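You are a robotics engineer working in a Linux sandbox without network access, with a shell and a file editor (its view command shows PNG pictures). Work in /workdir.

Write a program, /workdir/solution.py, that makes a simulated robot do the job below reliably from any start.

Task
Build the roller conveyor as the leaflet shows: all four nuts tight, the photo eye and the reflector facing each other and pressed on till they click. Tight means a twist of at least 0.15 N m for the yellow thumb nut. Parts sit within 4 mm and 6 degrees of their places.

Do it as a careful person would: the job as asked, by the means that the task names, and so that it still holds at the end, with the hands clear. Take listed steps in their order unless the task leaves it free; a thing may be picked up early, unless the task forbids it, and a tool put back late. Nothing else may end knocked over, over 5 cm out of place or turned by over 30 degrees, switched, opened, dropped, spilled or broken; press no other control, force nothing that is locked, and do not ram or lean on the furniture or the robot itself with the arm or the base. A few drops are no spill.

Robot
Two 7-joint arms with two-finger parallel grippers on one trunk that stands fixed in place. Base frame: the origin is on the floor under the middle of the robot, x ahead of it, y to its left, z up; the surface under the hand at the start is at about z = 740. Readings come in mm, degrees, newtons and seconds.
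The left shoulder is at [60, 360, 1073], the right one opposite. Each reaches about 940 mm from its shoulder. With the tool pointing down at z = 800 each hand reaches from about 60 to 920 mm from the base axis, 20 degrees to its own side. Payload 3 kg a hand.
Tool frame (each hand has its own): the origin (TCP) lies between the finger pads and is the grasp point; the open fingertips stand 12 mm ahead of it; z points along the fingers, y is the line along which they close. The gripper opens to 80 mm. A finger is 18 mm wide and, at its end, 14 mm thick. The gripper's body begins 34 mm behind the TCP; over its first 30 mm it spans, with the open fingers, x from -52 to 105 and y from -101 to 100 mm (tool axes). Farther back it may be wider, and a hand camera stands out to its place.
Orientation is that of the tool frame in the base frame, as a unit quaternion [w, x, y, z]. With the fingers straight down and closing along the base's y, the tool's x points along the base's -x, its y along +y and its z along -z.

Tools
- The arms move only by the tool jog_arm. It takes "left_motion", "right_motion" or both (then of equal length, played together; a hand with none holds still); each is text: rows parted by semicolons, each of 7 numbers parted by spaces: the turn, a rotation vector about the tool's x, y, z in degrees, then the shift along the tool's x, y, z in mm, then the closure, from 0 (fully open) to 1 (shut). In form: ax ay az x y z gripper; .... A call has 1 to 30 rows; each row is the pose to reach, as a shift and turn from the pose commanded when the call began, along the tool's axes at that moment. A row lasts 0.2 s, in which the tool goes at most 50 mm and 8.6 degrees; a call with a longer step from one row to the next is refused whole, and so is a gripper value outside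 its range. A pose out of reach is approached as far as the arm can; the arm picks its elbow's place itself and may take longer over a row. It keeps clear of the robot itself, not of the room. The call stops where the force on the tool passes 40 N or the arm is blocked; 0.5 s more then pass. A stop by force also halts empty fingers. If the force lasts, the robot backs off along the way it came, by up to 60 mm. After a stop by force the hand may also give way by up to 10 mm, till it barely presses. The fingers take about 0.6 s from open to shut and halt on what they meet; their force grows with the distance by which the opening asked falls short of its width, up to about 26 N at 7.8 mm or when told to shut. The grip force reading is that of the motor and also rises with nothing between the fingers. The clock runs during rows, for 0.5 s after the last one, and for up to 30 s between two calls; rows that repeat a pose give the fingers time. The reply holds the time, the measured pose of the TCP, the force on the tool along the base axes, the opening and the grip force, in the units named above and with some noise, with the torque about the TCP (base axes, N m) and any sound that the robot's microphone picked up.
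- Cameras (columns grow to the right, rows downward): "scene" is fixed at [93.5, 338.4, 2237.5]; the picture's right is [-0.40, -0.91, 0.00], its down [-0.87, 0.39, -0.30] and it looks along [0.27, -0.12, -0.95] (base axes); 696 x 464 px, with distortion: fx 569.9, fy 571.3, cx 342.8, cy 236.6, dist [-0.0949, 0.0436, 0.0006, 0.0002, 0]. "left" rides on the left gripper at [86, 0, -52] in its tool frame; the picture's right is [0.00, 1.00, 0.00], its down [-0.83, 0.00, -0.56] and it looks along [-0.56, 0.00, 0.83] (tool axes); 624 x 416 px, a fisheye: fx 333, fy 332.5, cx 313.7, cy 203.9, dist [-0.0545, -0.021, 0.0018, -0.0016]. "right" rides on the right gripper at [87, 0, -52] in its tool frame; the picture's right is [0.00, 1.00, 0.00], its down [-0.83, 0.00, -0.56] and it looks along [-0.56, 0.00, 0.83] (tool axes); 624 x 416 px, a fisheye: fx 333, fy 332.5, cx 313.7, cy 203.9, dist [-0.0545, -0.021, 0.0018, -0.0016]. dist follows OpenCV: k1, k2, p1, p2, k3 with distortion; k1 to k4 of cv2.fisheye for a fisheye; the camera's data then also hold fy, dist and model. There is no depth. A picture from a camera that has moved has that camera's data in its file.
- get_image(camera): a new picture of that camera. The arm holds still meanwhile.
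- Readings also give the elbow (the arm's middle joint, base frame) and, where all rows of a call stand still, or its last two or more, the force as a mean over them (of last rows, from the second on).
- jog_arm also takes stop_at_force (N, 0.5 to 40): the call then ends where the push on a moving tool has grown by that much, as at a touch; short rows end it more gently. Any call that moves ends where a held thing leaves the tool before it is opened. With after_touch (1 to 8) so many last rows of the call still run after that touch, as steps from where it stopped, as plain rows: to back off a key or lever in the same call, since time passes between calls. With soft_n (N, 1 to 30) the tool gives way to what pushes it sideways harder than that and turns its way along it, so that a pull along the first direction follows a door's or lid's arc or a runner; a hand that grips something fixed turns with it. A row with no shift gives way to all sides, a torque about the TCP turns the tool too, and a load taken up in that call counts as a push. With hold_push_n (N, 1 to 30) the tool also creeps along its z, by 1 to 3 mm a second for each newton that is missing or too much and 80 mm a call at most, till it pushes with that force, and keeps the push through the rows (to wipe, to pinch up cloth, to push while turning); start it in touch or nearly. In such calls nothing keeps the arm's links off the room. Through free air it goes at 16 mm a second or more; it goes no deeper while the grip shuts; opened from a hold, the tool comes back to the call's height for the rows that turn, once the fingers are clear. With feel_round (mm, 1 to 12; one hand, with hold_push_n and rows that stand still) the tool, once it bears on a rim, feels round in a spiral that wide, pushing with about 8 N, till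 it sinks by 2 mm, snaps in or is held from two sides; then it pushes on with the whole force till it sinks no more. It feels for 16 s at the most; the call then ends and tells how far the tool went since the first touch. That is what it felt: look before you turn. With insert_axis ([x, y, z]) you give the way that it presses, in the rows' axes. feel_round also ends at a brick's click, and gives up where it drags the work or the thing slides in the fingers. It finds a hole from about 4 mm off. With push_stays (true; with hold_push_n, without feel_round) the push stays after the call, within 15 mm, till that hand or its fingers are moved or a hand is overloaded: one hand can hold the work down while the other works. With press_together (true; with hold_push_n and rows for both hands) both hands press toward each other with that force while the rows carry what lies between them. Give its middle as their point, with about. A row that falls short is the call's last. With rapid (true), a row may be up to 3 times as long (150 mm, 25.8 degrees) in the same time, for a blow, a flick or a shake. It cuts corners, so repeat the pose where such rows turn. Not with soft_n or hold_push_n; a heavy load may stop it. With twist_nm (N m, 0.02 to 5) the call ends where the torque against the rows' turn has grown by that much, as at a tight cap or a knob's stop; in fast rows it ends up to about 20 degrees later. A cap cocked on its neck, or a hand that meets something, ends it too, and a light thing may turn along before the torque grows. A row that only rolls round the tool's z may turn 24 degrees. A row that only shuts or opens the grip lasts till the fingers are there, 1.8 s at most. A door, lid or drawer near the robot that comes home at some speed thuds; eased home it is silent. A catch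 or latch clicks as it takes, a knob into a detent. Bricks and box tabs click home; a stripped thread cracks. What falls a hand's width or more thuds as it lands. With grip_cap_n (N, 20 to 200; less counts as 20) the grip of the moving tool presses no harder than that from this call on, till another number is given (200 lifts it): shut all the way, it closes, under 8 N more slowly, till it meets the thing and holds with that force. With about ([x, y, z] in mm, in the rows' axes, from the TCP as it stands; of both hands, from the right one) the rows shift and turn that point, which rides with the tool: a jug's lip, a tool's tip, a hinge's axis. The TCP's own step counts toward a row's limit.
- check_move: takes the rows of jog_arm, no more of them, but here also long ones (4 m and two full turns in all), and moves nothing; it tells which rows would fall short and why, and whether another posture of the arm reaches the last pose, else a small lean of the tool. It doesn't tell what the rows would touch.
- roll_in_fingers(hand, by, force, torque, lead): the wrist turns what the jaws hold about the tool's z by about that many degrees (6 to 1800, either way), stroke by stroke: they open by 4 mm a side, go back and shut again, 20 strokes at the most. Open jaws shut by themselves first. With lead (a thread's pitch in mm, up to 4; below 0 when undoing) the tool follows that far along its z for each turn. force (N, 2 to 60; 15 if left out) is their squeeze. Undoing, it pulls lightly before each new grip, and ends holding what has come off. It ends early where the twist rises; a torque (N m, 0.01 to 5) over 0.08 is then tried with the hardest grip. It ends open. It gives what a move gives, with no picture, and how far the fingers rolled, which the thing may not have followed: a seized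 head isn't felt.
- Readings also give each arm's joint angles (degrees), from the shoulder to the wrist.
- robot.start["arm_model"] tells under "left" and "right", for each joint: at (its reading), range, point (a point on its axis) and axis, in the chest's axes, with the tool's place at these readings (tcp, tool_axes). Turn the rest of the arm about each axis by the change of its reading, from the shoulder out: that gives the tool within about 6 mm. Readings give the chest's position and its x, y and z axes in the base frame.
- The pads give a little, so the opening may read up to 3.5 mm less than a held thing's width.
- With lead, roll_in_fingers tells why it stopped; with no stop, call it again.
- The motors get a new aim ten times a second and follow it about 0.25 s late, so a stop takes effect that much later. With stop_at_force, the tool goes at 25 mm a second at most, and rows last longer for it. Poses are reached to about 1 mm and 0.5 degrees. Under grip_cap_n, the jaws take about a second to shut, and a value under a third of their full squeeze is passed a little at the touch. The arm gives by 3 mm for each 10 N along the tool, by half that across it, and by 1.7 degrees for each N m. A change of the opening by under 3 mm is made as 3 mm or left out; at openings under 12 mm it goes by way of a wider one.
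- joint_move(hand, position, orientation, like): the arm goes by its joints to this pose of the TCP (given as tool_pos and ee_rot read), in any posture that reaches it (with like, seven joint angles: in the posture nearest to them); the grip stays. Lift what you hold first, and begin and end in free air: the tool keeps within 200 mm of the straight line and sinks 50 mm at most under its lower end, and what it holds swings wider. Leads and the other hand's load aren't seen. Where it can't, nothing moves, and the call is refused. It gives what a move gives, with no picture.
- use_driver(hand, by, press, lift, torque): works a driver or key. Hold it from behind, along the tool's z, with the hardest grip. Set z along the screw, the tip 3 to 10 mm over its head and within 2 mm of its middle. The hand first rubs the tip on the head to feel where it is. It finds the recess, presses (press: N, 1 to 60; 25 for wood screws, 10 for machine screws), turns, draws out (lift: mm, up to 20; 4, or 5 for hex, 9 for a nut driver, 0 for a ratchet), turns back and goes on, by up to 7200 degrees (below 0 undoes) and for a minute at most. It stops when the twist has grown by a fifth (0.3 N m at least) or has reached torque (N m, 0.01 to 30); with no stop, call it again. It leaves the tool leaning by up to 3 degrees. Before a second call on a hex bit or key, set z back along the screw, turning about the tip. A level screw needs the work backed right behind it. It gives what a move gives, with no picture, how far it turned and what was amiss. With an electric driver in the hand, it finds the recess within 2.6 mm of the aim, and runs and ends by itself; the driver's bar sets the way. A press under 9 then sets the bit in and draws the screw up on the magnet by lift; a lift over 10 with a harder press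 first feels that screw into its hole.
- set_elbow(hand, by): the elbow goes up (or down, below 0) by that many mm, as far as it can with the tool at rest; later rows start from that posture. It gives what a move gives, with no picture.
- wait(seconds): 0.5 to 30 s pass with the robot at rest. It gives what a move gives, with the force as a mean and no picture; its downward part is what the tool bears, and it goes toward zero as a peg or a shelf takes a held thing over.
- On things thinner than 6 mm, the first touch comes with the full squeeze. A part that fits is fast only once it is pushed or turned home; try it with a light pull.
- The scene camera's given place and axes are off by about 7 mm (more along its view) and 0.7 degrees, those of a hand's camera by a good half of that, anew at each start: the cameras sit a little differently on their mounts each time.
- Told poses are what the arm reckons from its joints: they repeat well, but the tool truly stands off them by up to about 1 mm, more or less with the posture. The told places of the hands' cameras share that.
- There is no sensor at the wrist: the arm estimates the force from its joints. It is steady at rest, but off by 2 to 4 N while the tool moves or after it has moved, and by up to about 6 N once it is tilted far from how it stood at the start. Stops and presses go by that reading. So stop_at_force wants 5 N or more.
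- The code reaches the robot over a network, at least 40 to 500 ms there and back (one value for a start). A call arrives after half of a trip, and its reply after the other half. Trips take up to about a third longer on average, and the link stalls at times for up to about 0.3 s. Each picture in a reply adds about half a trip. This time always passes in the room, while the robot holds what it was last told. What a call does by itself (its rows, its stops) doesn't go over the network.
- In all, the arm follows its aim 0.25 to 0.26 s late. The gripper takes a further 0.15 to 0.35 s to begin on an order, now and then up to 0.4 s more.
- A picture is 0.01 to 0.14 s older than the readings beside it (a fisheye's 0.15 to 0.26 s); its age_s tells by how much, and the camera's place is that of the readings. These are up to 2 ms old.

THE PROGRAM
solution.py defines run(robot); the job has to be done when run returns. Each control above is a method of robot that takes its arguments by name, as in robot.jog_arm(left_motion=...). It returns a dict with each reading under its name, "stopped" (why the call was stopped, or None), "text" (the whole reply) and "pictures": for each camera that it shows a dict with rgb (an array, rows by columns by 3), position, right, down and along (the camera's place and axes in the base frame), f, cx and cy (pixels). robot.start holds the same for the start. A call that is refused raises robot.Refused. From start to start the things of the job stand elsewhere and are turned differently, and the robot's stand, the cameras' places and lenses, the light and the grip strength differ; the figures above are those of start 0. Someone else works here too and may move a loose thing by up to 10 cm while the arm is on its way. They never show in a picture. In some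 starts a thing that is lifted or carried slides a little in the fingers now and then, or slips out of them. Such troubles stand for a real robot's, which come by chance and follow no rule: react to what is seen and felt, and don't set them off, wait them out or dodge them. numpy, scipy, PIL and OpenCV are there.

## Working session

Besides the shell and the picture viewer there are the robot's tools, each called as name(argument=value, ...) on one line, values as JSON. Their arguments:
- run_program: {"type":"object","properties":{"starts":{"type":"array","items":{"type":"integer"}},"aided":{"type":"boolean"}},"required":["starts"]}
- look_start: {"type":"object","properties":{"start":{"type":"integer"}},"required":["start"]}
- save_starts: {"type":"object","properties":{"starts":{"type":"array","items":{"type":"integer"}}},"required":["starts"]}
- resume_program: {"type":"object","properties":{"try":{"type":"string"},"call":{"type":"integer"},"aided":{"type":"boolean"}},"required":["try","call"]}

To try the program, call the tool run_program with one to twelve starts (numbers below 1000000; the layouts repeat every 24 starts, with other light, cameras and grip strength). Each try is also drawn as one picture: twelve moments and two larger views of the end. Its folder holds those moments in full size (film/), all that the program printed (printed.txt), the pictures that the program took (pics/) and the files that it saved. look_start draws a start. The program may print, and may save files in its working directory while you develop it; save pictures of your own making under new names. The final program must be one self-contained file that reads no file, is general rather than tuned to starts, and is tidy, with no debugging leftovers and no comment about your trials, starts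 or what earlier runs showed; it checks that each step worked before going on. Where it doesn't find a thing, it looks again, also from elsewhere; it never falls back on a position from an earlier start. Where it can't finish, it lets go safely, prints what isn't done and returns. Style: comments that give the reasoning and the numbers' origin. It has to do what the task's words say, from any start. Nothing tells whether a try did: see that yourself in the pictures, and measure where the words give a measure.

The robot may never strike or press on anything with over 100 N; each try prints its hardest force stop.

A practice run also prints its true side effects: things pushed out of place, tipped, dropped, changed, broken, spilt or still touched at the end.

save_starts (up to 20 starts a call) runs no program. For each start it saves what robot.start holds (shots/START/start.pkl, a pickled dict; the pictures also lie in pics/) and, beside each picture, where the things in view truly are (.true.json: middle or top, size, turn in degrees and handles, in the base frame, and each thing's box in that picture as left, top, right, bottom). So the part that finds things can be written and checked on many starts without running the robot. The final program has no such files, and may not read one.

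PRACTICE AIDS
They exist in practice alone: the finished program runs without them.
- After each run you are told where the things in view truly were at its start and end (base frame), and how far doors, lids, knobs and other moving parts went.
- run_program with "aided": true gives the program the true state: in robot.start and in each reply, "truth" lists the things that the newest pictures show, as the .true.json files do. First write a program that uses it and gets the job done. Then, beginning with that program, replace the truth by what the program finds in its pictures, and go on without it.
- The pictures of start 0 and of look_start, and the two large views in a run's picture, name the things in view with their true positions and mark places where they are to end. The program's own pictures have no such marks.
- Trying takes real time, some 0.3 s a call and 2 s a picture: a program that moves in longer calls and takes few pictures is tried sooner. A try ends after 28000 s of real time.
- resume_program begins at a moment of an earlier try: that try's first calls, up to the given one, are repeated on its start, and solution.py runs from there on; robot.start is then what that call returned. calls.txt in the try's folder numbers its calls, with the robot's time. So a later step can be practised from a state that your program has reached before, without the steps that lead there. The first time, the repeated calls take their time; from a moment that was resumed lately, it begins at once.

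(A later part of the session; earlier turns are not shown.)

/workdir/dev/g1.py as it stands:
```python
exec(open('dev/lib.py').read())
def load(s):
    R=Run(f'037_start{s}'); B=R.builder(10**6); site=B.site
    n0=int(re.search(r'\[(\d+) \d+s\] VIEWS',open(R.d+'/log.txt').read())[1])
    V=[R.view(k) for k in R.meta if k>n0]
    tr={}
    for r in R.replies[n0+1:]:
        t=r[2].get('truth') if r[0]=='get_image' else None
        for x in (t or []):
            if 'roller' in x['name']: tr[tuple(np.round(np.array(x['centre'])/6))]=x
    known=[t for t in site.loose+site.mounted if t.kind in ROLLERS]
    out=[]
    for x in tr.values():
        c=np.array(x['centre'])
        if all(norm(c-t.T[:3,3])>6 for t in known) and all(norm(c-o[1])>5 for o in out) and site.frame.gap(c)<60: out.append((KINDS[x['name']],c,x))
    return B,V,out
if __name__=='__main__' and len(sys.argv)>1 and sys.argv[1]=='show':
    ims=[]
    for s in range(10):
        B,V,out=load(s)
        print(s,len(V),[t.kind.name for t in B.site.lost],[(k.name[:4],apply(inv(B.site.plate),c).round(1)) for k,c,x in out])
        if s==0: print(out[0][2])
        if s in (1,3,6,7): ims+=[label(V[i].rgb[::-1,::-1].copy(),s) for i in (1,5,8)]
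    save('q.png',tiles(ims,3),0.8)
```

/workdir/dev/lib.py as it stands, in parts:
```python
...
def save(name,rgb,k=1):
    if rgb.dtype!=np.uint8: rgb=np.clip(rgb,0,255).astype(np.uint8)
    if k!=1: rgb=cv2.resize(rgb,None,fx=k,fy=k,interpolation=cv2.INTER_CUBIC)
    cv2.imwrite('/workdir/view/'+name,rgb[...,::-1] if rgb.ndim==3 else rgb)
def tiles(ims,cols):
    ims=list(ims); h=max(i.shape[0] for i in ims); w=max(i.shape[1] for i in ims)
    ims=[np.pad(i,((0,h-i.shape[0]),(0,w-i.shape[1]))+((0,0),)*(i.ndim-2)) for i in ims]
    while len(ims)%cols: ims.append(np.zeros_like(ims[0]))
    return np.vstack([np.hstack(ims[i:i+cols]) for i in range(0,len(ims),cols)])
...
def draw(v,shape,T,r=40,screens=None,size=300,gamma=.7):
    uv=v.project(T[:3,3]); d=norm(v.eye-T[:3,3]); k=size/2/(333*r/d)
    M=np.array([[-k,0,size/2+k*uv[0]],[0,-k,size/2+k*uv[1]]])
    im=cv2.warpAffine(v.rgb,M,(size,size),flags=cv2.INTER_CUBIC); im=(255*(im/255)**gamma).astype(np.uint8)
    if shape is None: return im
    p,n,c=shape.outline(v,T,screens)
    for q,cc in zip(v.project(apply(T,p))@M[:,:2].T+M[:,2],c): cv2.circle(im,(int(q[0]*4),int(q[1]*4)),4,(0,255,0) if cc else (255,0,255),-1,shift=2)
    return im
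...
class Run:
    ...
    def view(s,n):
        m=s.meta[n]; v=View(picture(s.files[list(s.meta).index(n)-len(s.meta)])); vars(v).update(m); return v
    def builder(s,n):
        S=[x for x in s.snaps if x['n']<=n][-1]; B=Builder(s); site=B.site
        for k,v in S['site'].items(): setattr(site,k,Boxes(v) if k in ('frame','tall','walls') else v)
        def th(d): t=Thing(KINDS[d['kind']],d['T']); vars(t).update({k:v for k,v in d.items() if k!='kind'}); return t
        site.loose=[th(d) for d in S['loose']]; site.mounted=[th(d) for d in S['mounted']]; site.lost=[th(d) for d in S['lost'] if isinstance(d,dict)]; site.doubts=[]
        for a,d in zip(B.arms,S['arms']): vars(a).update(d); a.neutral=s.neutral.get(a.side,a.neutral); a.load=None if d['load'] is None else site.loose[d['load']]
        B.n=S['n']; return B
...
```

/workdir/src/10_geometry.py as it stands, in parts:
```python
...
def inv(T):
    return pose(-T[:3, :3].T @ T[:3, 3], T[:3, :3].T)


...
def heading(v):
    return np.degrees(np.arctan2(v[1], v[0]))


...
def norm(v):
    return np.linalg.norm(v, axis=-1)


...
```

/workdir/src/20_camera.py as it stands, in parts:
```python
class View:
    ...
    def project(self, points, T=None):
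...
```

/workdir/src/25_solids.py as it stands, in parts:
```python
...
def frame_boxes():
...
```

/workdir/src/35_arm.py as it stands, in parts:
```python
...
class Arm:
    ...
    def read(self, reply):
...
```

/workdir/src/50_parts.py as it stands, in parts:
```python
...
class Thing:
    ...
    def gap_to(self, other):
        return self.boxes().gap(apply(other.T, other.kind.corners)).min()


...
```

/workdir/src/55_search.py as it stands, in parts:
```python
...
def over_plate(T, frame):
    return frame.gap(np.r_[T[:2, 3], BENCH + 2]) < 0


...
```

```bash
cd /workdir; cat src/60_planner.py
```

```text
PARK = {"left": pose((380, 420, 1100), hand_down(0, -10)), "right": pose((380, -370, 1100), hand_down(0, -10))}
GROUND = Boxes([box((-2000, 2000), (-2000, 2000), (BENCH - 200, BENCH))])
COLUMNS = Boxes(box((-100, 150), (y - 90, y + 90), (BENCH, 1160)) for y in (-360, 360))      # under the shoulders
FINGER_PLAY = 6.0       # the least by which the fingers open wider than a part that they come down on


class Site:
    """What is known of the bench and the things on it."""

    def __init__(self):
        self.plate = self.bench = self.steps = None
        self.loose, self.mounted = [], []
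        # Until they are found, the frame counts as a layer all over the bench and the leaflet as its far part.
        self.frame = Boxes([box((0, 1200), (-900, 900), (BENCH, 860))])
        self.tall = Boxes([box((780, 1200), (-900, 900), (BENCH, 1005))])
        self.walls = Boxes()
        self.lost = []          # things that have gone from their places
        self.doubts = []        # spots round which things may not lie as they are noted

    def things(self, *but):
        return self.frame + self.tall + all_boxes(t for t in self.loose + self.mounted if t not in but)

    def screens(self):
        """What stands high enough to hide other things."""
        return self.frame + self.tall + all_boxes(t for t in self.loose + self.mounted if t.T[2, 3] > BENCH + 40)

    def obstacles(self, *but):
        return self.things(*but) + self.walls + COLUMNS

    def around(self, arm, below=15):
        """What an arm's links may meet: the tall things, and the other arm where it waits, with some room below."""
        other = PARK["right" if arm.side == "left" else "left"]
        return self.tall + self.walls + Boxes([box((-330, 115), (-110, 110), (-below, 330))]).moved(pose(other[:3, 3]))

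    def inset(self, points):
        """How far points lie within the bench's edges."""
        T, half = self.bench
        return (half - np.abs(apply(inv(T), points)))[..., :2].min(-1)

    def strike_off(self, thing):
        self.loose.remove(thing)
        self.lost.append(thing)
        thing.sought = False

    def note(self, thing):
        """Adds a find. If one of its kind has gone, this is taken to be that one, with its failures."""
        lost = [other for other in self.lost if other.kind is thing.kind]
        if lost:
            former = min(lost, key=lambda other: apart(other.T, thing.T)[0])
            self.lost.remove(former)
            thing.misses = former.misses
        self.loose.append(thing)

    def has_room(self, kind, T):
        """Whether a thing can have its middle there: on the bench, and not within another thing."""
        others = all_boxes(t for t in self.loose + self.mounted if (t.kind is TRAY) == (kind is TRAY))
        return self.inset(T[:3, 3]) > 0 and (others + self.tall).gap(T[:3, 3]) > 4

    def empty_seats(self):
        """In working order: the sort of part, its seat, and all the seats of that step."""
        return [(kind, seat, seats) for kind, seats in self.steps for seat in seats if not self.occupant(seat)]

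    def occupant(self, seat):
        return next((thing for thing in self.mounted if apart(thing.T, self.plate @ seat)[0] < 1), None)

    def missing(self):
        return {kind: kind.count - sum(t.kind is kind for t in self.loose + self.mounted) for kind in PARTS + (TRAY,)}


Carry = namedtuple("Carry", "cost thing arm width take target")     # take: the hand's pose; target: the part's
Handover = namedtuple("Handover", "cost thing arm width take hands")
Push = namedtuple("Push", "cost thing arm start stroke")


class Planner:
    """Chooses grips and pushes. Everything stands on the bench, so a free pose is free from above too."""

    def __init__(self, site, arms):
        self.site, self.arms = site, arms
        self.dice = np.random.default_rng(0)

    def effort(self, arm, poses):
        """A cost for the arm's posture at each pose; infinite where it doesn't reach or has no room."""
        costs = np.full(len(poses), np.inf)
        wrist = poses[:, :3, 3] - 207 * poses[:, :3, 2] - arm.kin.shoulder
        # With the elbow folded the wrist stays 315 mm from the shoulder, and it has to pass there as it rises.
        near = np.flatnonzero((norm(wrist) < 830) & (norm(np.maximum(wrist, (-1e3, -1e3, 0))) > 315))
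        if len(near):
            q, reached = arm.kin.solve(poses[near])
            # An arm that worked under the other one could not rise from there.
            costs[near] = np.where(reached & (arm.kin.gap(q, self.site.around(arm, 360)) > 10), arm.kin.strain(q), np.inf)
        return costs

    def holds(self, kind, T, obstacles, usable=True, least=1.5, seated=False):
        """For each arm and each of the kind's grips: the cost of holding a part at the pose T, and the hand's pose."""
        H = T @ kind.twins[:, None] @ kind.grips
        cost = np.where((lean(H) < 62) & usable, kind.costs + (lean(H) / 45) ** 2, np.inf)
        own = kind.shape.boxes.moved(T) + GROUND
        for width in set(kind.widths):
            mine = np.isfinite(cost) & (kind.widths == width)
            # The seats leave little room by design, but there the hand's place is known best.
            hand = hand_boxes(width + (2 if seated else FINGER_PLAY))
            room = hand.clearance(H[mine], obstacles, 8.0)
            free = room > (0.5 if seated else least)
            free[free] = hand.clearance(H[mine][free], own, 2.0) > (0.5 if seated else 1.4)
            cost[mine] += np.where(free, (0.5 if seated else 3) * (1 - room / 8) ** 2, np.inf)
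        some, grips, result = np.isfinite(cost), np.arange(len(kind.grips)), {}
        for arm in self.arms:
            total = cost.copy()
            total[some] += self.effort(arm, H[some])
            result[arm] = total.min(0), H[total.argmin(0), grips]
        return result

    def seat_holds(self, kind, seat):
        return self.holds(kind, self.site.plate @ seat, self.site.obstacles(), kind.mounts, seated=True)

    def bench_holds(self, kind, R, usable=True):
        """Like seat_holds, for setting a part down in the turn R somewhere on the open bench."""
        H = kind.lying(R) @ kind.twins[:, None] @ kind.grips
        clear = np.any([hand_boxes(30).clearance(poses, GROUND, 2.0) > 1.4 for poses in H], 0) & usable
        return {arm: (np.where(clear, kind.costs + 5, np.inf), H[0]) for arm in self.arms}

    def takes(self, thing, T, obstacles):
        draw = way_out(thing.kind, T, obstacles)
        if draw is not None and draw.any():         # the hand needs room all along that way
            obstacles = sum((obstacles.near(T[:3, 3], 250).moved(pose(-s * draw)) for s in (0.3, 0.6, 1)), obstacles)
        return self.holds(thing.kind, T, obstacles, draw is not None, 1.5 + min(thing.misses, 4))

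    def link(self, thing, takes, puts):
        """The cheapest way to take a thing and put it down with one arm in one grip, or None."""
        costs = np.array([takes[arm][0] + puts[arm][0] - thing.kind.costs for arm in self.arms])
        a, k = self.choose(costs, thing)
        if not np.isfinite(costs[a, k]):
            return None
        take, put = takes[self.arms[a]][1][k], puts[self.arms[a]][1][k]
        return Carry(costs[a, k] + thing.misses, thing, self.arms[a], thing.kind.widths[k], take, put @ inv(take) @ thing.T)

    def choose(self, costs, thing):
        """The cheapest arm and way; after failures partly by chance, so that the same is not tried for ever."""
        luck = self.dice.random(costs.shape) + self.dice.random((len(costs), 1))
        return np.unravel_index((costs + max(thing.misses - 1, 0) * luck).argmin(), costs.shape)

    def worth(self, thing, T, obstacles, seat=None):
        """The cost of taking a thing at the pose T, and of mounting it: 5 more if that needs a change of grip."""
        takes = self.takes(thing, T, obstacles)
        taking = min(costs.min() for costs, _ in takes.values())
        direct = self.link(thing, takes, seat) if seat else None
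        return min(direct.cost if direct else np.inf, taking + (5 if seat else 0))

    def free_places(self, kind, obstacles, away_from=None, rests=None):
        """Spot by spot, the best first: the poses in which a part could lie there on the open bench."""
        site = self.site
        spots = sheet(pose((*site.plate[:2, 3], BENCH + 5), site.plate[:3, :3]),
                      np.arange(-300, 301, 15.0), np.arange(-510, 511, 15.0)).reshape(-1, 3)
        spots = spots[(site.inset(spots) > 45) & (away_from.boxes().gap(spots) > 150 if away_from else True)]
        room = np.minimum(obstacles.gap(spots), site.inset(spots) - 10)
        # Open ground is best, and near the frame both arms reach.
        merit = np.where(room > 32, np.minimum(room, 75) / 25 - norm(spots - site.plate[:3, 3]) / 200, -np.inf)
        yaws = range(0, 360 if kind in SENSORS or rests else 30 if kind is NUT else 180, 30)
        rests = rests or (kind.rests[:2] + [UPRIGHT] if kind in SENSORS else kind.rests[:1])
        turns = [site.plate[:3, :3] @ rot(Z, yaw) @ rest for rest, yaw in product(rests, yaws)]
        while np.isfinite(merit).any():
            spot = spots[merit.argmax()]
            merit[norm(spots - spot) < 60] = -np.inf
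            poses = np.array([kind.lying(R, *spot[:2]) for R in turns])
            free = kind.shape.boxes.clearance(poses, obstacles) > 15
            if away_from:
                free &= kind.shape.boxes.clearance(poses, away_from.boxes(), 141.0) > 140
            yield [T for T in poses[free] if site.inset(apply(T, kind.corners)).min() > 25]

    def set_aside(self, thing, seat=None, away_from=None, rests=None):
        """Carries a thing to a free spot: one from which it can be mounted, or one out of another's way."""
        kind, obstacles = thing.kind, self.site.obstacles(thing)
        takes = self.takes(thing, thing.T, obstacles)
        usable = np.isfinite(np.minimum(*(costs for costs, _ in takes.values())))
        best = None
        for tried, poses in zip(range(14 * usable.any()), self.free_places(kind, obstacles, away_from, rests)):
            if best and best.cost < 4 + tried:
                break
            for T in poses:
                carry = self.link(thing, takes, self.holds(kind, T, obstacles, usable, 4.0))
                if not carry or (best and carry.cost > best.cost):
                    continue
                onward = self.link(thing, self.holds(kind, settled(kind, T), obstacles, least=5.0), seat) if seat else None
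                if onward or not seat:
                    best = cheapest([best, carry._replace(cost=carry.cost + (onward.cost if onward else 0))])
        return best

    def turn_over(self, thing, seat):
        """A move for a thing that lies so that no single change of grip would do."""
        kind, up = thing.kind, thing.T[2, 2]
        if kind in SENSORS:     # once it stands, any post is in reach
            return self.set_aside(thing, self.bench_holds(kind, UPRIGHT, kind.mounts))
        # Low over the bench the hand can turn through 75 degrees; a nut drops through the last 15 by itself.
        if kind is NUT and up < 0.9:
            return (self.set_aside(thing, seat, rests=[rot(Y, 15)])
                    or self.set_aside(thing, self.bench_holds(kind, rot(Y, 15)), rests=[rot(Y, 105)]))
        if kind in (RAIL, STOP) and abs(up) < 0.5:
            # No grip allows a quarter turn about its length, so it goes from hand to hand.
            return cheapest(Handover(costs[k] + cost, thing, arm, kind.widths[k], H[k], hands)
                            for arm, (costs, H) in self.takes(thing, thing.T, self.site.obstacles(thing)).items()
                            for k in np.flatnonzero(np.isfinite(costs)) for cost, hands in self.meetings(arm, kind, k))
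        return None

    def meetings(self, giver, kind, k):
        """Ways to pass on a part held in its grip k: a cost, and the poses of both hands, each leaning to its side."""
        arms = sorted(self.arms, key=lambda arm: arm is not giver)
        seconds = inv(kind.grips[k]) @ (kind.twins[:, None] @ kind.grips[lean(kind.grips) < 1]).reshape(-1, 4, 4)
        seconds = seconds[hand_boxes(kind.widths[0] + 14).clearance(seconds, hand_boxes(kind.widths[k] + 12)) > 1]
        for yaw, roll, second in product((0, -20, 20), (-45, 45), seconds):
            first = pose((self.site.plate[0, 3] - 130, 0, 960), hand_down(yaw) @ rot(X, roll))
            hands = first, first @ second
            if all(lean(T) < 50 and T[1, 2] * arm.kin.shoulder[1] < 0 for arm, T in zip(arms, hands)):
                yield sum(self.effort(arm, T[None])[0] for arm, T in zip(arms, hands)) + norm(second[:3, 3]) / 50, hands

    def resting_place(self, arm):
        """A pose on the open bench into which the arm can bring its load as it holds it now."""
        thing, obstacles = arm.load, self.site.obstacles(arm.load)
        hand = hand_boxes(arm.width + FINGER_PLAY)
        for poses in self.free_places(thing.kind, obstacles):
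            targets = (np.reshape(poses, (-1, 1, 4, 4)) @ thing.kind.twins).reshape(-1, 4, 4)
            hands = targets @ inv(arm.grip)
            costs = self.effort(arm, hands) + (lean(hands) / 30) ** 2
            costs[(hand.clearance(hands, obstacles, 6.0) < 5) | (hand.clearance(hands, GROUND, 1.0) < 0.5)] = np.inf
            # After a failure some spots are passed over, as an unseen thing may lie in the best one.
            if costs.min(initial=np.inf) < 6 and self.dice.random() * (1 + thing.misses) < 1.5:
                return targets[costs.argmin()]
        return thing.T

    def pushes(self, thing, T, obstacles):
        """For each side of a part at the pose T, the pushes that are free, from the shortest to the longest."""
        kind, hand, least = thing.kind, hand_boxes(0), 1.0 + 0.5 * min(thing.misses, 3)
        lengths = np.array([12, 24, 36, 50, 65, 80, 100, 120, 145, 170, 200.0])
        own = kind.shape.boxes.moved(T) + GROUND
        for yaw in range(0, 360, 45 if kind is NUT else 90):
            D = level_frame(T) @ pose(R=rot(Z, yaw))
            way = D[:3, 0]
            # The part may graze things on its way. A roller also slides along a tray; the others would drag that along.
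            places = np.array([shifted(T, length * way) for length in np.r_[0, lengths]])
            room = kind.shape.boxes.clearance(places, obstacles, 1.0)
            free = room[1:] > min(room[0], 0) * (kind in ROLLERS) - 2.5
            free &= [self.site.inset(apply(P, kind.corners)).min() > 20 for P in places[1:]]
            if not free[0]:
                continue
            bulk = kind.bulk if kind is NUT else np.abs(D[:3, :3].T @ T[:3, :3]) @ kind.bulk
            starts, costs = pushing_poses(*bulk.round(1))
            starts = D @ starts
            good = hand.clearance(starts, obstacles, 2.6) > least
            good[good] = hand.clearance(starts[good], own, 1.1) > 1
            good[good] = hand.clearance(shifted_all(starts[good], 3 * way), own, 0.0) > -0.5
            starts, costs = starts[good], costs[good]
            if kind in ROLLERS and yaw % 180 == 0:
                drags = self.dragging_poses(T)
                starts, costs = np.vstack([starts, drags]), np.r_[costs, np.full(len(drags), 2.0)]
                good = hand.clearance(starts, obstacles, 2.6) > least
                starts, costs = starts[good], costs[good]
            efforts = np.array([self.effort(arm, starts) for arm in self.arms])
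            best = np.argsort(costs + efforts.min(0))[:40]
            starts, costs, efforts = starts[best], costs[best], efforts[:, best]
            room, side = hand.clearance(starts, obstacles, 6.0), []
            for length in lengths[:np.cumprod(free).sum()]:
                ends = shifted_all(starts, (length + 3) * way)
                room = np.minimum(room, hand.clearance(ends, obstacles, 6.0))
                efforts = np.maximum(efforts, [self.effort(arm, ends) for arm in self.arms])
                total = np.where(room > least, costs + efforts + 2 * (1 - room / 6) ** 2 + length / 80, np.inf)
                if not np.isfinite(total).any():
                    break
                a, k = self.choose(total, thing)
                side.append(Push(total[a, k] + thing.misses, thing, self.arms[a], starts[k], (length + 3) * way))
            yield side

    def dragging_poses(self, T):
        """Between the bars there is seldom room behind a roller, but shut fingertips on its top drag it along."""
        tops = (shifted(T @ pose((x, 0, 0)), (11 + 12) * Z) for x in range(-40, 41, 8) if abs(T[2, 0]) < 0.05)
        return np.array([pose(top[:3, 3], self.site.plate[:3, :3] @ hand_down(yaw)) for top in tops
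                         for yaw in range(0, 360, 90) if over_plate(top, self.site.frame)]).reshape(-1, 4, 4)

    def free_by_pushing(self, thing, obstacles, seat=None, stages=1):
        """The first of the pushes after which the thing can be gripped, or None. It pushes on from so many stages."""
        options, reached = [], [(thing.T, None)]
        for T, first in islice(reached, stages):
            for side in self.pushes(thing, T, obstacles):
                plans = [(shifted(T, push.stroke - 3 * unit(push.stroke)),
                          first._replace(cost=first.cost + push.cost) if first else push) for push in side]
                reached += [plan for plan in plans[::-3] if all(apart(plan[0], P)[0] > 11 for P, _ in reached)]
                for there, push in plans:
                    rest = self.worth(thing, there, obstacles, seat)
                    options.append(push._replace(cost=push.cost + rest))
                    if rest < 2:
                        break
            if cheapest(options):
                break
        return cheapest(options)

    def next_move(self, things, seat_pose):
        """What to do next to get one of the things into the seat, and whether that move mounts it."""
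        site, kind = self.site, things[0].kind
        seat = self.seat_holds(kind, seat_pose)
        direct = cheapest(self.link(t, self.takes(t, t.T, site.obstacles(t)), seat) for t in things)
        if direct and direct.cost < 7:
            return direct, True
        move = cheapest(self.set_aside(t, seat) for t in things)
        turn = not move and not direct and cheapest(self.turn_over(t, seat) for t in things)
        if turn:
            return turn, False
        if not move or move.cost > 9:
            for thing in things:
                obstacles = site.obstacles(thing)
                push = self.free_by_pushing(thing, obstacles, seat)
                if push and push.cost < self.worth(thing, thing.T, obstacles, seat):    # or it might go to and fro
                    move = cheapest([move, push])
        if direct and (not move or direct.cost < move.cost + 3):
            return direct, True
        return move, False

    def precaution(self, kind, seats):
        """A move that frees a thing which would be much harder to get once the parts of this step are in their seats."""
        site = self.site
        parts = [t for t in site.loose if t.kind is not TRAY]
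        now = site.obstacles(*parts)
        later = now + all_boxes(Thing(kind, site.plate @ S) for S in seats)
        for thing in parts:
            trouble = self.trouble(thing, later)
            if trouble > 7 and trouble > self.trouble(thing, now) + 4:
                move = self.set_aside(thing) or self.free_by_pushing(thing, site.obstacles(thing)) or self.make_room([thing])
                if move:
                    return move
        return None

    def trouble(self, thing, obstacles):
        """The cost of getting hold of a thing, after a push if need be."""
        cost = self.worth(thing, thing.T, obstacles)
        return cost if np.isfinite(cost) else (self.free_by_pushing(thing, obstacles) or [np.inf])[0]

    def make_room(self, things):
        """A move for things that can be neither gripped as they should be nor pushed free as they lie."""
        site = self.site
        move = cheapest(self.set_aside(thing, rests=thing.kind.rests) for thing in things)
        if move:        # any grip will do to get one into the open
            return move
        pairs = [(min(thing.gap_to(other), other.gap_to(thing)), thing, other)
                 for thing in things for other in site.loose if other is not thing and other.kind is not TRAY]
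        pairs = [pair[1:] for pair in sorted(pairs, key=lambda pair: pair[0]) if pair[0] < 130]
        for thing, other in pairs:
            move = np.isfinite(self.trouble(thing, site.obstacles(thing, other))) and self.set_aside(other, away_from=thing)
            if move:
                return move
        for thing in things:
            move = move or self.free_by_pushing(thing, site.obstacles(thing), stages=30)
        for thing, other in pairs:
            move = move or self.set_aside(other, away_from=thing)
        for _, other in pairs:
            if not np.isfinite(self.worth(other, other.T, site.obstacles(other))):
                move = move or self.free_by_pushing(other, site.obstacles(other))
        return move


def way_out(kind, T, obstacles):
    """The shortest draw along its length after which a part is free to be lifted; None if it stays under something."""
    way = level_frame(T)[:3, 0]
    grazing = min(kind.shape.boxes.clearance(T[None], obstacles, 1.0)[0], 0) - 2.5
    for length in sorted(range(-90, 91, 15), key=abs):
        path = [shifted(T, share * length * way) for share in (0.3, 0.6, 1)]
        path += [shifted(path[-1], height * Z) for height in range(10, 80, 10)]
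        if kind.shape.boxes.clearance(np.array(path), obstacles, 1.0).min() > grazing:
            return (length + 6 * np.sign(length)) * way
    return None


@cache
def pushing_poses(length, width, height):
    """Poses of the shut hand 3 mm behind a box of these half sizes, to push it along x, with their costs."""
    pads = np.array(list(product(np.linspace(-9, 9, 13), np.linspace(-14, 14, 15), np.linspace(-7, 12, 20))))
    slants = (0, -10, 10, -20, 20, -30, 30, -40, 40)
    poses, costs = [], []
    for yaw, sideways, forward in product(range(0, 360, 90), slants[:7], slants):
        R = rot(X, sideways) @ rot(Y, forward) @ hand_down(yaw)
        points = pads @ R.T
        # The least depth still clears the plate behind a rail; pushed higher up than it is long, a part tips.
        for depth in (d for d in (3.3, 6.5, 9.2, 17, 32) if 2 < 2 * height - d < 2 * length):
            up = height - depth - points[:, 2].min()
            low = points[points[:, 2] + up < height]
            front = low[low[:, 0] > low[:, 0].max() - 1, 1]
            if np.ptp(front) > min(10, width):          # pushed at one point, it would turn
                poses.append(pose((-length - 3 - low[:, 0].max(), -(front.min() + front.max()) / 2, up), R))
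                costs.append((sideways / 25) ** 2 + (forward / 40) ** 2 + 4 / depth)
    return np.array(poses).reshape(-1, 4, 4), np.array(costs)


def cheapest(moves):
    return min((move for move in moves if move and np.isfinite(move.cost)), key=lambda move: move.cost, default=None)


def shifted_all(poses, d):
    return pose(d) @ poses
```

```bash
cd /workdir; sed -n 80,140p dev/lib.py; cat dev/g8.py; tail -25 runs/040_start66/log.txt | cut -c1-200; tail -22 runs/040_start69/log.txt | cut -c1-200
```

```text
        s.neutral={}
        if any('bench' in m for m in s.meta.values()):
            f=s.d+'/neutral.pkl'
            if not glob.glob(f): pickle.dump({side:camera_shade([s.view(n) for n,m in s.meta.items() if m['side']==side and m['bench'] is None][-5:],s.snaps[0]['site']['plate']) for side in ('left','right')},open(f,'wb'))
            s.neutral=pickle.load(open(f,'rb'))
            for m in s.meta.values(): m['neutral']=None if m['bench'] is None else s.neutral[m['side']]
    def view(s,n):
        m=s.meta[n]; v=View(picture(s.files[list(s.meta).index(n)-len(s.meta)])); vars(v).update(m); return v
    def builder(s,n):
        S=[x for x in s.snaps if x['n']<=n][-1]; B=Builder(s); site=B.site
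        for k,v in S['site'].items(): setattr(site,k,Boxes(v) if k in ('frame','tall','walls') else v)
        def th(d): t=Thing(KINDS[d['kind']],d['T']); vars(t).update({k:v for k,v in d.items() if k!='kind'}); return t
        site.loose=[th(d) for d in S['loose']]; site.mounted=[th(d) for d in S['mounted']]; site.lost=[th(d) for d in S['lost'] if isinstance(d,dict)]; site.doubts=[]
        for a,d in zip(B.arms,S['arms']): vars(a).update(d); a.neutral=s.neutral.get(a.side,a.neutral); a.load=None if d['load'] is None else site.loose[d['load']]
        B.n=S['n']; return B
    def truth(s,n): return s.replies[n][2].get('truth')
exec(open('dev/g1.py').read().split("if __name__")[0])
B,V,out=load(1); site=B.site; site.steps=leaflet_steps([5,7],1); site.loose=[]; P=B.planner
site.mounted=[Thing(k,site.plate@s) for k,ss in site.steps[:3] for s in ss]
seat=site.empty_seats()[0][1]
dice=np.random.default_rng(0)
for name,R,z in (('rim x',rot(Y,90),64.5),('flat',UPRIGHT,67),('back',rot(X,180),67),('rim y',rot(X,90),66),('tilt',rot(X,45),64)):
    for x in (0,15,30):
        t=Thing(NUT,unspun(NUT,site.plate@pose((x,17,z),R))); site.loose=[t]; t0=time.time()
        m,mounts=P.next_move([t],seat); m=m or P.make_room([t])
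        print(name,x,type(m).__name__,mounts,m and round(m.cost,1),getattr(m,'width',None),'%.0fs'%(time.time()-t0))
for name,R,z in (('rim x',rot(Y,90),13.6),('flat',UPRIGHT,9.7),('back',rot(X,180),9.7)):
    for x,y in ((85,60),(72,60),(0,170),(0,145),(0,-150),(20,-135)):
        t=Thing(NUT,unspun(NUT,site.plate@pose((x,y,z),R))); site.loose=[t]; t0=time.time()
        m,mounts=P.next_move([t],seat); m=m or P.make_room([t])
        print('plate',name,x,y,type(m).__name__,mounts,m and round(m.cost,1),getattr(m,'width',None),'%.0fs'%(time.time()-t0))
[244 431s]   ! joint_move stopped (left hand): the held thing left the tool; the commanded pose is now the measured one
Trying again: the left arm was stopped: stopped (left hand): the held thing left the tool; the commanded pose is now the measured one
[254 447s]   missing {'grey roller': 1} cpu 44
[257 453s]   missing {'grey roller': 1} cpu 45
[260 458s]   missing {'grey roller': 1} cpu 46
[263 462s]   missing {'grey roller': 1} cpu 47
[267 470s]   missing {'grey roller': 1} cpu 48
[279 486s]   missing {'grey roller': 1} cpu 50
[279 486s]   missing {'grey roller': 1} cpu 56
[292 519s]   rejected grey roller (766,85,756) 0.52
[292 519s]   missing {'grey roller': 1} cpu 60
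[292 519s]   missing {'grey roller': 1} cpu 63
[311 550s]   missing {'grey roller': 1} cpu 64
[311 550s]   missing {'grey roller': 1} cpu 65
[311 550s]   missing {'grey roller': 1} cpu 65
[321 568s]   found grey roller (764,3,764) 76 up [ 0. -0.  1.] 0.76 checked
[321 568s]   missing {} cpu 69
[321 568s] PICK left grey roller (809,184,751) -> (866,254,751) lean 30 cost 2.7 cpu 70
[331 588s]   refit grey roller (808,185,751) [-0.2 -0.2  1.7] 2.7
[335 595s]   put down at (866,254,751)
[344 612s]   load [0.3 0.  0.3] [-0. -0.  0.]
[351 622s]   refit grey roller (866,254,751) [ 0.6  1.5 -0.1] 0.0
[351 622s] GIVEN UP no grey roller can be reached
Not finished: no grey roller can be reached. Not mounted: 2 x guide rail, 1 x end stop, 1 x reflector, 4 x thumb nut, 4 x grey roller, 1 x photo eye
[354 631s] end cpu 71
[310 462s]   load [ 0.5 -0.1  0.2] [ 0.  -0.1  0.1]
[319 474s]   insert True [ 0.1 -0.  -0.5] F [ 0.9 -0.2  0.9] stop
[324 479s]   seat grey roller [-0.2 -0.1 -0.1] [ 0.   0.7 -0.1] 0.81
[324 479s] PICK right grey roller (380,-357,751) -> (615,28,802) lean 0 cost 1.9 cpu 56
[346 511s]   load [ 0.3 -0.3  0.1] [ 0.  -0.1  0. ]
[351 519s]   insert True [ 0.3 -0.2 -0.3] F [-1.  -0.2  4.2] 
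[356 525s]   seat grey roller [ 0.4 -0.3  0.4] [ 0.   0.7 -0. ] 0.79
[356 525s] PICK left grey roller (655,251,759) -> (615,66,802) lean 8 cost 2.6 cpu 57
[362 534s]   refit tray (643,270,744) [1.9 0.5 0.2] 0.2
[372 548s]   ! joint_move stopped (left hand): the held thing left the tool; the commanded pose is now the measured one
Trying again: the left arm was stopped: stopped (left hand): the held thing left the tool; the commanded pose is now the measured one
[382 560s]   missing {'grey roller': 1} cpu 59
[386 566s]   missing {'grey roller': 1} cpu 60
[389 569s]   missing {'grey roller': 1} cpu 60
[392 574s]   missing {'grey roller': 1} cpu 61
[395 579s]   missing {'grey roller': 1} cpu 62
[416 609s]   found grey roller (638,114,767) 79 up [0.1 0.  1. ] 0.85 checked
[416 609s]   missing {} cpu 68
[416 609s] PUSH right guide rail (488,-42,748) [-52.9   2.6   0. ] lean 14 cost 2.2 cpu 85
[433 653s] GIVEN UP no grey roller can be reached
Not finished: no grey roller can be reached. Not mounted: 2 x guide rail, 1 x end stop, 1 x reflector, 4 x thumb nut, 2 x grey roller, 1 x photo eye
[436 671s] end cpu 97
```

```bash
cd /workdir; cat > dev/h1.py <<'E'
exec(open('dev/lib.py').read())
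ims=[]
for r,n in (('040_start66',351),('040_start69',433)):
    R=Run(r); B=R.builder(n); site=B.site
    t=[t for t in site.loose if over_plate(t.T,site.frame)][0]
    print(r,B.n,(inv(site.plate)@t.T).round(2))
    for o in site.loose+site.mounted:
        if o is not t and t.gap_to(o)<150: print('   ',o.kind.name,o in site.mounted,(inv(site.plate)@o.T)[:3,3],'%.0f'%heading(o.T[:3,0]))
    ns=[k for k in R.meta if k<=n]
    vs=[R.view(k) for k in ns[-14:]]
    vs=[v for v in vs if 0<v.project(t.T[:3,3])[0]<624 and 0<v.project(t.T[:3,3])[1]<416 and norm(v.eye-t.T[:3,3])<330][-4:]
    ims+=[draw(v,t.kind.shape,t.T,110,size=420) for v in vs]+[np.zeros((420,420,3),np.uint8)]*(4-len(vs))
save('a.png',tiles(ims,4))
print([ (np.round(m[:3,3] if m.ndim==2 else m,1),np.round(h,1)) for m,h in frame_boxes().items])
E
OMP_NUM_THREADS=1 python dev/h1.py; cat src/15_sizes.py; sed -n 1,136p src/50_parts.py
```

```text
040_start66 351 [[ 0.25 -0.97 -0.   49.13]
 [ 0.97  0.25 -0.   49.3 ]
 [ 0.   -0.    1.   12.68]
 [ 0.    0.    0.    1.  ]]
    tray False [ 29.73 315.72  -7.5 ] 90
    blue roller True [  0.  -40.   50.7] -0
    blue roller True [  -0.  -116.    50.7] -0
    grey roller True [ 0.  -2.  50.7] -0
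    grey roller True [ -0.  -78.   50.7] -0
040_start69 433 [[  0.2   -0.98  -0.02  23.6 ]
 [  0.97   0.2   -0.11 159.64]
 [  0.11   0.     0.99  15.8 ]
 [  0.     0.     0.     1.  ]]
    grey roller False [ 19.33 198.76  -0.31] 169
    tray False [ 30.31 316.53  -6.89] 90
    blue roller True [  0.  -40.   50.7] -0
    grey roller True [ 0.  -2.  50.7] -0
    grey roller True [ 0.  36.  50.7] -0
    grey roller True [ 0.  74.  50.7] -0
[(array([ 0. ,  0. , -5.4]), array([ 95.5, 178. ,   5.9])), (array([-52. ,   0. ,  43.7]), array([  6., 166.,  15.])), (array([-85. , -40. ,  36.5]), array([ 6. ,  8. , 36.5])), (array([-52., 131.,  70.]), array([ 3. ,  3. , 11.2])), (array([-52., -97.,  70.]), array([ 3. ,  3. , 11.2])), (array([ -52. , -152. ,   14.4]), array([ 5. ,  5. , 14.4])), (array([-52. ,   0. ,  14.4]), array([ 5. ,  5. , 14.4])), (array([-52. , 152. ,  14.4]), array([ 5. ,  5. , 14.4])), (array([52. ,  0. , 43.7]), array([  6., 166.,  15.])), (array([ 85. , -40. ,  36.5]), array([ 6. ,  8. , 36.5])), (array([ 52., 131.,  70.]), array([ 3. ,  3. , 11.2])), (array([ 52., -97.,  70.]), array([ 3. ,  3. , 11.2])), (array([  52. , -152. ,   14.4]), array([ 5. ,  5. , 14.4])), (array([52. ,  0. , 14.4]), array([ 5. ,  5. , 14.4])), (array([ 52. , 152. ,  14.4]), array([ 5. ,  5. , 14.4]))]
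BENCH = 740.0           # height of the bench top, as the task gives it

# The frame, measured from close pictures. Its origin is the middle of the plate's hole grid,
# x runs across the conveyor (away from the robot), y along it (to the left), z up.
PITCH = 12.7                                    # the plate has 15 x 28 square holes at half an inch
HOLE_X, HOLE_Y = (np.arange(15) - 7) * PITCH, (np.arange(28) - 13.5) * PITCH
PLATE_LEVEL = 11.3                              # of the holes above the bench; things lie on the plate at 13
BAR_X, BAR_TOP, AXLE = 52.0, 58.7, 50.7         # the two side bars, 12 thick, and the rollers' height
SLOT_Y = 150.0 - 38.0 * np.arange(8)            # roller slots, from the left
STOP_Y, STOP_SEAT = -150.0, 36.6                # the end stop's slot, and its underside when seated
STUD_Y, STUD_TOP = (131.0, -97.0), 81.2
POST_X, POST_Y, POST_SEAT, POST_TOP = 85.0, -40.0, 64.7, 73.0
LEAFLET_LEAN = 28.3                             # degrees back from upright
UPRIGHT = np.eye(3)


class Kind:
    """A sort of part.

    rests: the turns in which it can lie; twins: the turns that leave it looking the same;
    bulk: the half sizes of its body without pins or tabs; grips: (the hand's pose in the part's
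    frame, the width between the pads, a cost, whether the part can be mounted in this grip);
    rise: how far over its seat it is clear of the frame; push: the force that seats it."""

    def __init__(self, name, count, colour, shape, rests, twins=(UPRIGHT,), bulk=(), grips=(), rise=0.0, push=0.0):
        self.name, self.count, self.colour, self.shape, self.rests = name, count, colour, shape, rests
        self.twins = np.array([pose(R=R) for R in twins])
        self.bulk, self.rise, self.push = np.array(bulk, float), rise, push
        self.grips, self.widths, self.costs, self.mounts = (np.array([grip[i] for grip in grips]) for i in range(4))
        self.corners = np.vstack([apply(B, half * CORNERS) for B, half in shape.boxes.items])

    def lying(self, R, x=0.0, y=0.0, level=BENCH):
        return pose((x, y, level - (self.corners @ R[2]).min()), R)


PITCHES = (0, -15, 15, -30, 30, -45, 45)
END_FOR_END = (UPRIGHT, rot(Z, 180))


def side_grips(off_middle, heights, width):
    """For a part that has fallen on its side. Off the middle, they leave room beside them for the other hand."""
    return [(pose(R=rot(X, -90) @ R) @ pose((off_middle, 0, z), hand_down()), width, z / 6, False)
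            for z in heights for R in END_FOR_END]


def roller(name, count, colour):
    ends = [drum(radius, X, sorted((s * a, s * b)), tint)
            for s in (-1, 1) for radius, a, b, tint in ((10.4, 40, 43, BLACK), (3, 43, 56.5, ANY))]
    # With the TCP 5 mm over the axle the fingers just pass between two rollers in their slots.
    grips = [(pose((x, 0, z), hand_down(0, pitch)), 22, (x / 35) ** 2 + (z - 5) / 4, True)
             for x in (0, -14, 14, -28, 28) for z in (5, 7) for pitch in PITCHES]
    return Kind(name, count, colour, Shape(drum(11, X, (-40, 40), colour), *ends), [UPRIGHT],
                [rot(X, roll) @ R for roll in (0, -8, 8, -15, 15) for R in END_FOR_END], (43, 11, 11), grips, 17, 6)


def sensor(name, colour, shape, face, thickness, on_face, on_back):
    """The sensors lie on their sides and stand on the posts, so the hand takes them at a slant.

    One that has fallen may lie on its face or back, with its head sunk by the degrees that its form gives."""
    def around(centre, R, width, cost, mounts):
        return [(pose(centre, R @ rot(Y, pitch)) @ pose((0, 0, -9)), width, cost, mounts) for pitch in range(0, 360, 15)]

    grips = []
    for R in END_FOR_END:
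        for z, cost in ((4.5, 0), (9, 0.4), (12, 1)):
            grips += around((face, 0, z), R @ rot(Z, 90), thickness, cost, True)
            grips += around((0, 0, z), R, 24, cost, True)
    for R in (rot(X, 90), rot(X, -90)):
        grips += around((0, 0, 0), R, 42, 0.5, False)
    lying = [(90, 0), (-90, 0), (180, on_back)] + [(0, sunk) for sunk in on_face]
    rests = [rot(Y, 90 + sunk) @ rot(Z, turn) for turn, sunk in lying] + [UPRIGHT, rot(X, 180)]
    return Kind(name, 1, colour, shape, rests, bulk=(12 + 2 * face, 12, 21), grips=grips, rise=15, push=15)


# The parts as measured in close pictures. Long ones lie along their x; the two sensors stand along
# their z and look along their x.
BLUE_ROLLER, GREY_ROLLER = roller("blue roller", 2, BLUE), roller("grey roller", 6, GREY)
RAIL = Kind(
    "guide rail", 2, WHITE,
    Shape(block((-148, 148), (-7, 7), (-8, 8), WHITE),
          *(drum(3.7, Z, (z - 0.1, z + 0.1), ANY, (x, 0, 0)) for x in (-114, 114) for z in (-8, 8))),
    [UPRIGHT, rot(X, 90)], END_FOR_END, (148, 7, 8),
    # Held off its middle toward the camera, the rail shows its near hole in the picture.
    [(pose((x, 0, 9), hand_down(0, pitch)), 14, ((x + 30) / 35) ** 2, x < 0 and abs(pitch) < 20)
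     for x in (-38, -54, -70, 0) for pitch in PITCHES] + side_grips(40, (8, 12), 16), 28, 8)
NUT = Kind(
    "thumb nut", 4, YELLOW,
    Shape(drum(11.9, Z, (-3, 8), YELLOW), drum(8, Z, (-7.9, -3), ANY), drum(8, Z, (-8, -7.9), PLAIN),
          *(drum(3.1, Z, (z, z + 0.1), ANY) for z in (-8.1, 8))),
    [UPRIGHT, rot(X, 180), rot(Y, 90)], [rot(Z, yaw) for yaw in range(0, 360, 10)], (12.3, 12.3, 8),
    [(pose((0, 0, z), hand_down(0, pitch)), 24.6, (z - 7) / 4, pitch == 0 and z < 10)
     for z in (7, 9.5, 13) for pitch in PITCHES + (-8, 8, -22, 22)]
    + [(pose((0, 0, -8.5), hand_down(0, 180 + pitch)), 24.6, 1, False) for pitch in PITCHES[:5]]        # on its back
    # These four turn it by a quarter: from its back onto its rim, and from there onto its foot.
    + [(pose((-5 * np.sign(pitch), 0, z), hand_down(0, pitch)), 24.6, 1.5, False)
       for z, pitch in ((9.5, 45), (9.5, -45), (-9, 135), (-9, -135))]
    + side_grips(0, (13, 17), 16), 13, 5)
STOP = Kind(
    "end stop", 1, RED,
    Shape(block((-45, 45), (-10, 10), (-23.7, 23.7), RED),
          *(block(xs, (-4, 4), (-12.9, 3.4), RED) for xs in ((-58, -45), (45, 58)))),
    [UPRIGHT, rot(X, 90), rot(X, 180)], END_FOR_END, (45, 10, 23.7),
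    [(pose((x, 0, 17), hand_down(0, pitch)), 20, (x / 20) ** 2, abs(x) < 20 and abs(pitch) < 20)
     for x in (0, -16, 16, -32, 32) for pitch in PITCHES] + side_grips(33, (6, 11, 15.5), 47.4), 18, 15)
EYE = sensor("photo eye", BLACK, Shape(
    block((-11.8, 11.8), (-11.6, 11.6), (-20.8, 20), BLACK, 1.2),
    drum(9, X, (11.8, 16), RED, (0, 0, 7))), 2.1, 27.8, (0, -12.6), 0)
REFLECTOR = sensor("reflector", ORANGE, Shape(
    block((-11.8, 11.8), (-11.6, 11.6), (-20.8, -11), ORANGE, 1.2),
    block((-6.6, 6.8), (-11.6, 11.6), (-11, 20), ORANGE, 0.8),
    block((6.8, 7.1), (-10, 10), (-7.5, 19), GREY)), 0.2, 13.7, (9.2,), 9.5)
TRAY = Kind("tray", 2, WOOD, Shape(block((-90, 90), (-39, 39), (-4, 4), WOOD)), [UPRIGHT])
TRAY_PEGS = Boxes(box((-80, 80), ys, (4, 9)) for ys in ((-37, -25), (25, 37)))
ROLLERS, SENSORS = (BLUE_ROLLER, GREY_ROLLER), (REFLECTOR, EYE)
PARTS = (RAIL, STOP, REFLECTOR, NUT, BLUE_ROLLER, GREY_ROLLER, EYE)


class Thing:
    def __init__(self, kind, T):
        self.kind, self.T = kind, T
        self.misses = 0         # failed tries to take it; each asks for more room at the next
        self.sought = False     # whether it has been looked for since it was lost

    def boxes(self):
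        return (self.kind.shape.boxes + (TRAY_PEGS if self.kind is TRAY else Boxes())).moved(self.T)

    def gap_to(self, other):
        return self.boxes().gap(apply(other.T, other.kind.corners)).min()


def all_boxes(things):
    return sum((thing.boxes() for thing in things), Boxes())


def leaflet_steps(blue_slots, reflector_side):
    """Steps 2 to 7 of the leaflet: for each sort of part its seats in the frame, in working order."""
    # Each grey roller goes next to one that is in, so that few have to pass between two neighbours.
    grey_slots = sorted(set(range(8)) - set(blue_slots), key=lambda i: min(abs(i - j) for j in blue_slots))
    middle = np.mean(STUD_Y)

    def post(side):
        return [pose((side * POST_X, POST_Y, POST_SEAT + 21), rot(Z, 90 + 90 * side))]

    return [(BLUE_ROLLER, [pose((0, SLOT_Y[i], AXLE)) for i in blue_slots]),
            (GREY_ROLLER, [pose((0, SLOT_Y[i], AXLE)) for i in grey_slots]),
            (RAIL, [pose((x, middle, BAR_TOP + 8), rot(Z, 90)) for x in (BAR_X, -BAR_X)]),
            (NUT, [pose((x, y, BAR_TOP + 24)) for x in (BAR_X, -BAR_X) for y in STUD_Y]),
            (STOP, [pose((0, STOP_Y, STOP_SEAT + 23.7))]),
            (REFLECTOR, post(reflector_side)), (EYE, post(-reflector_side))]
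```

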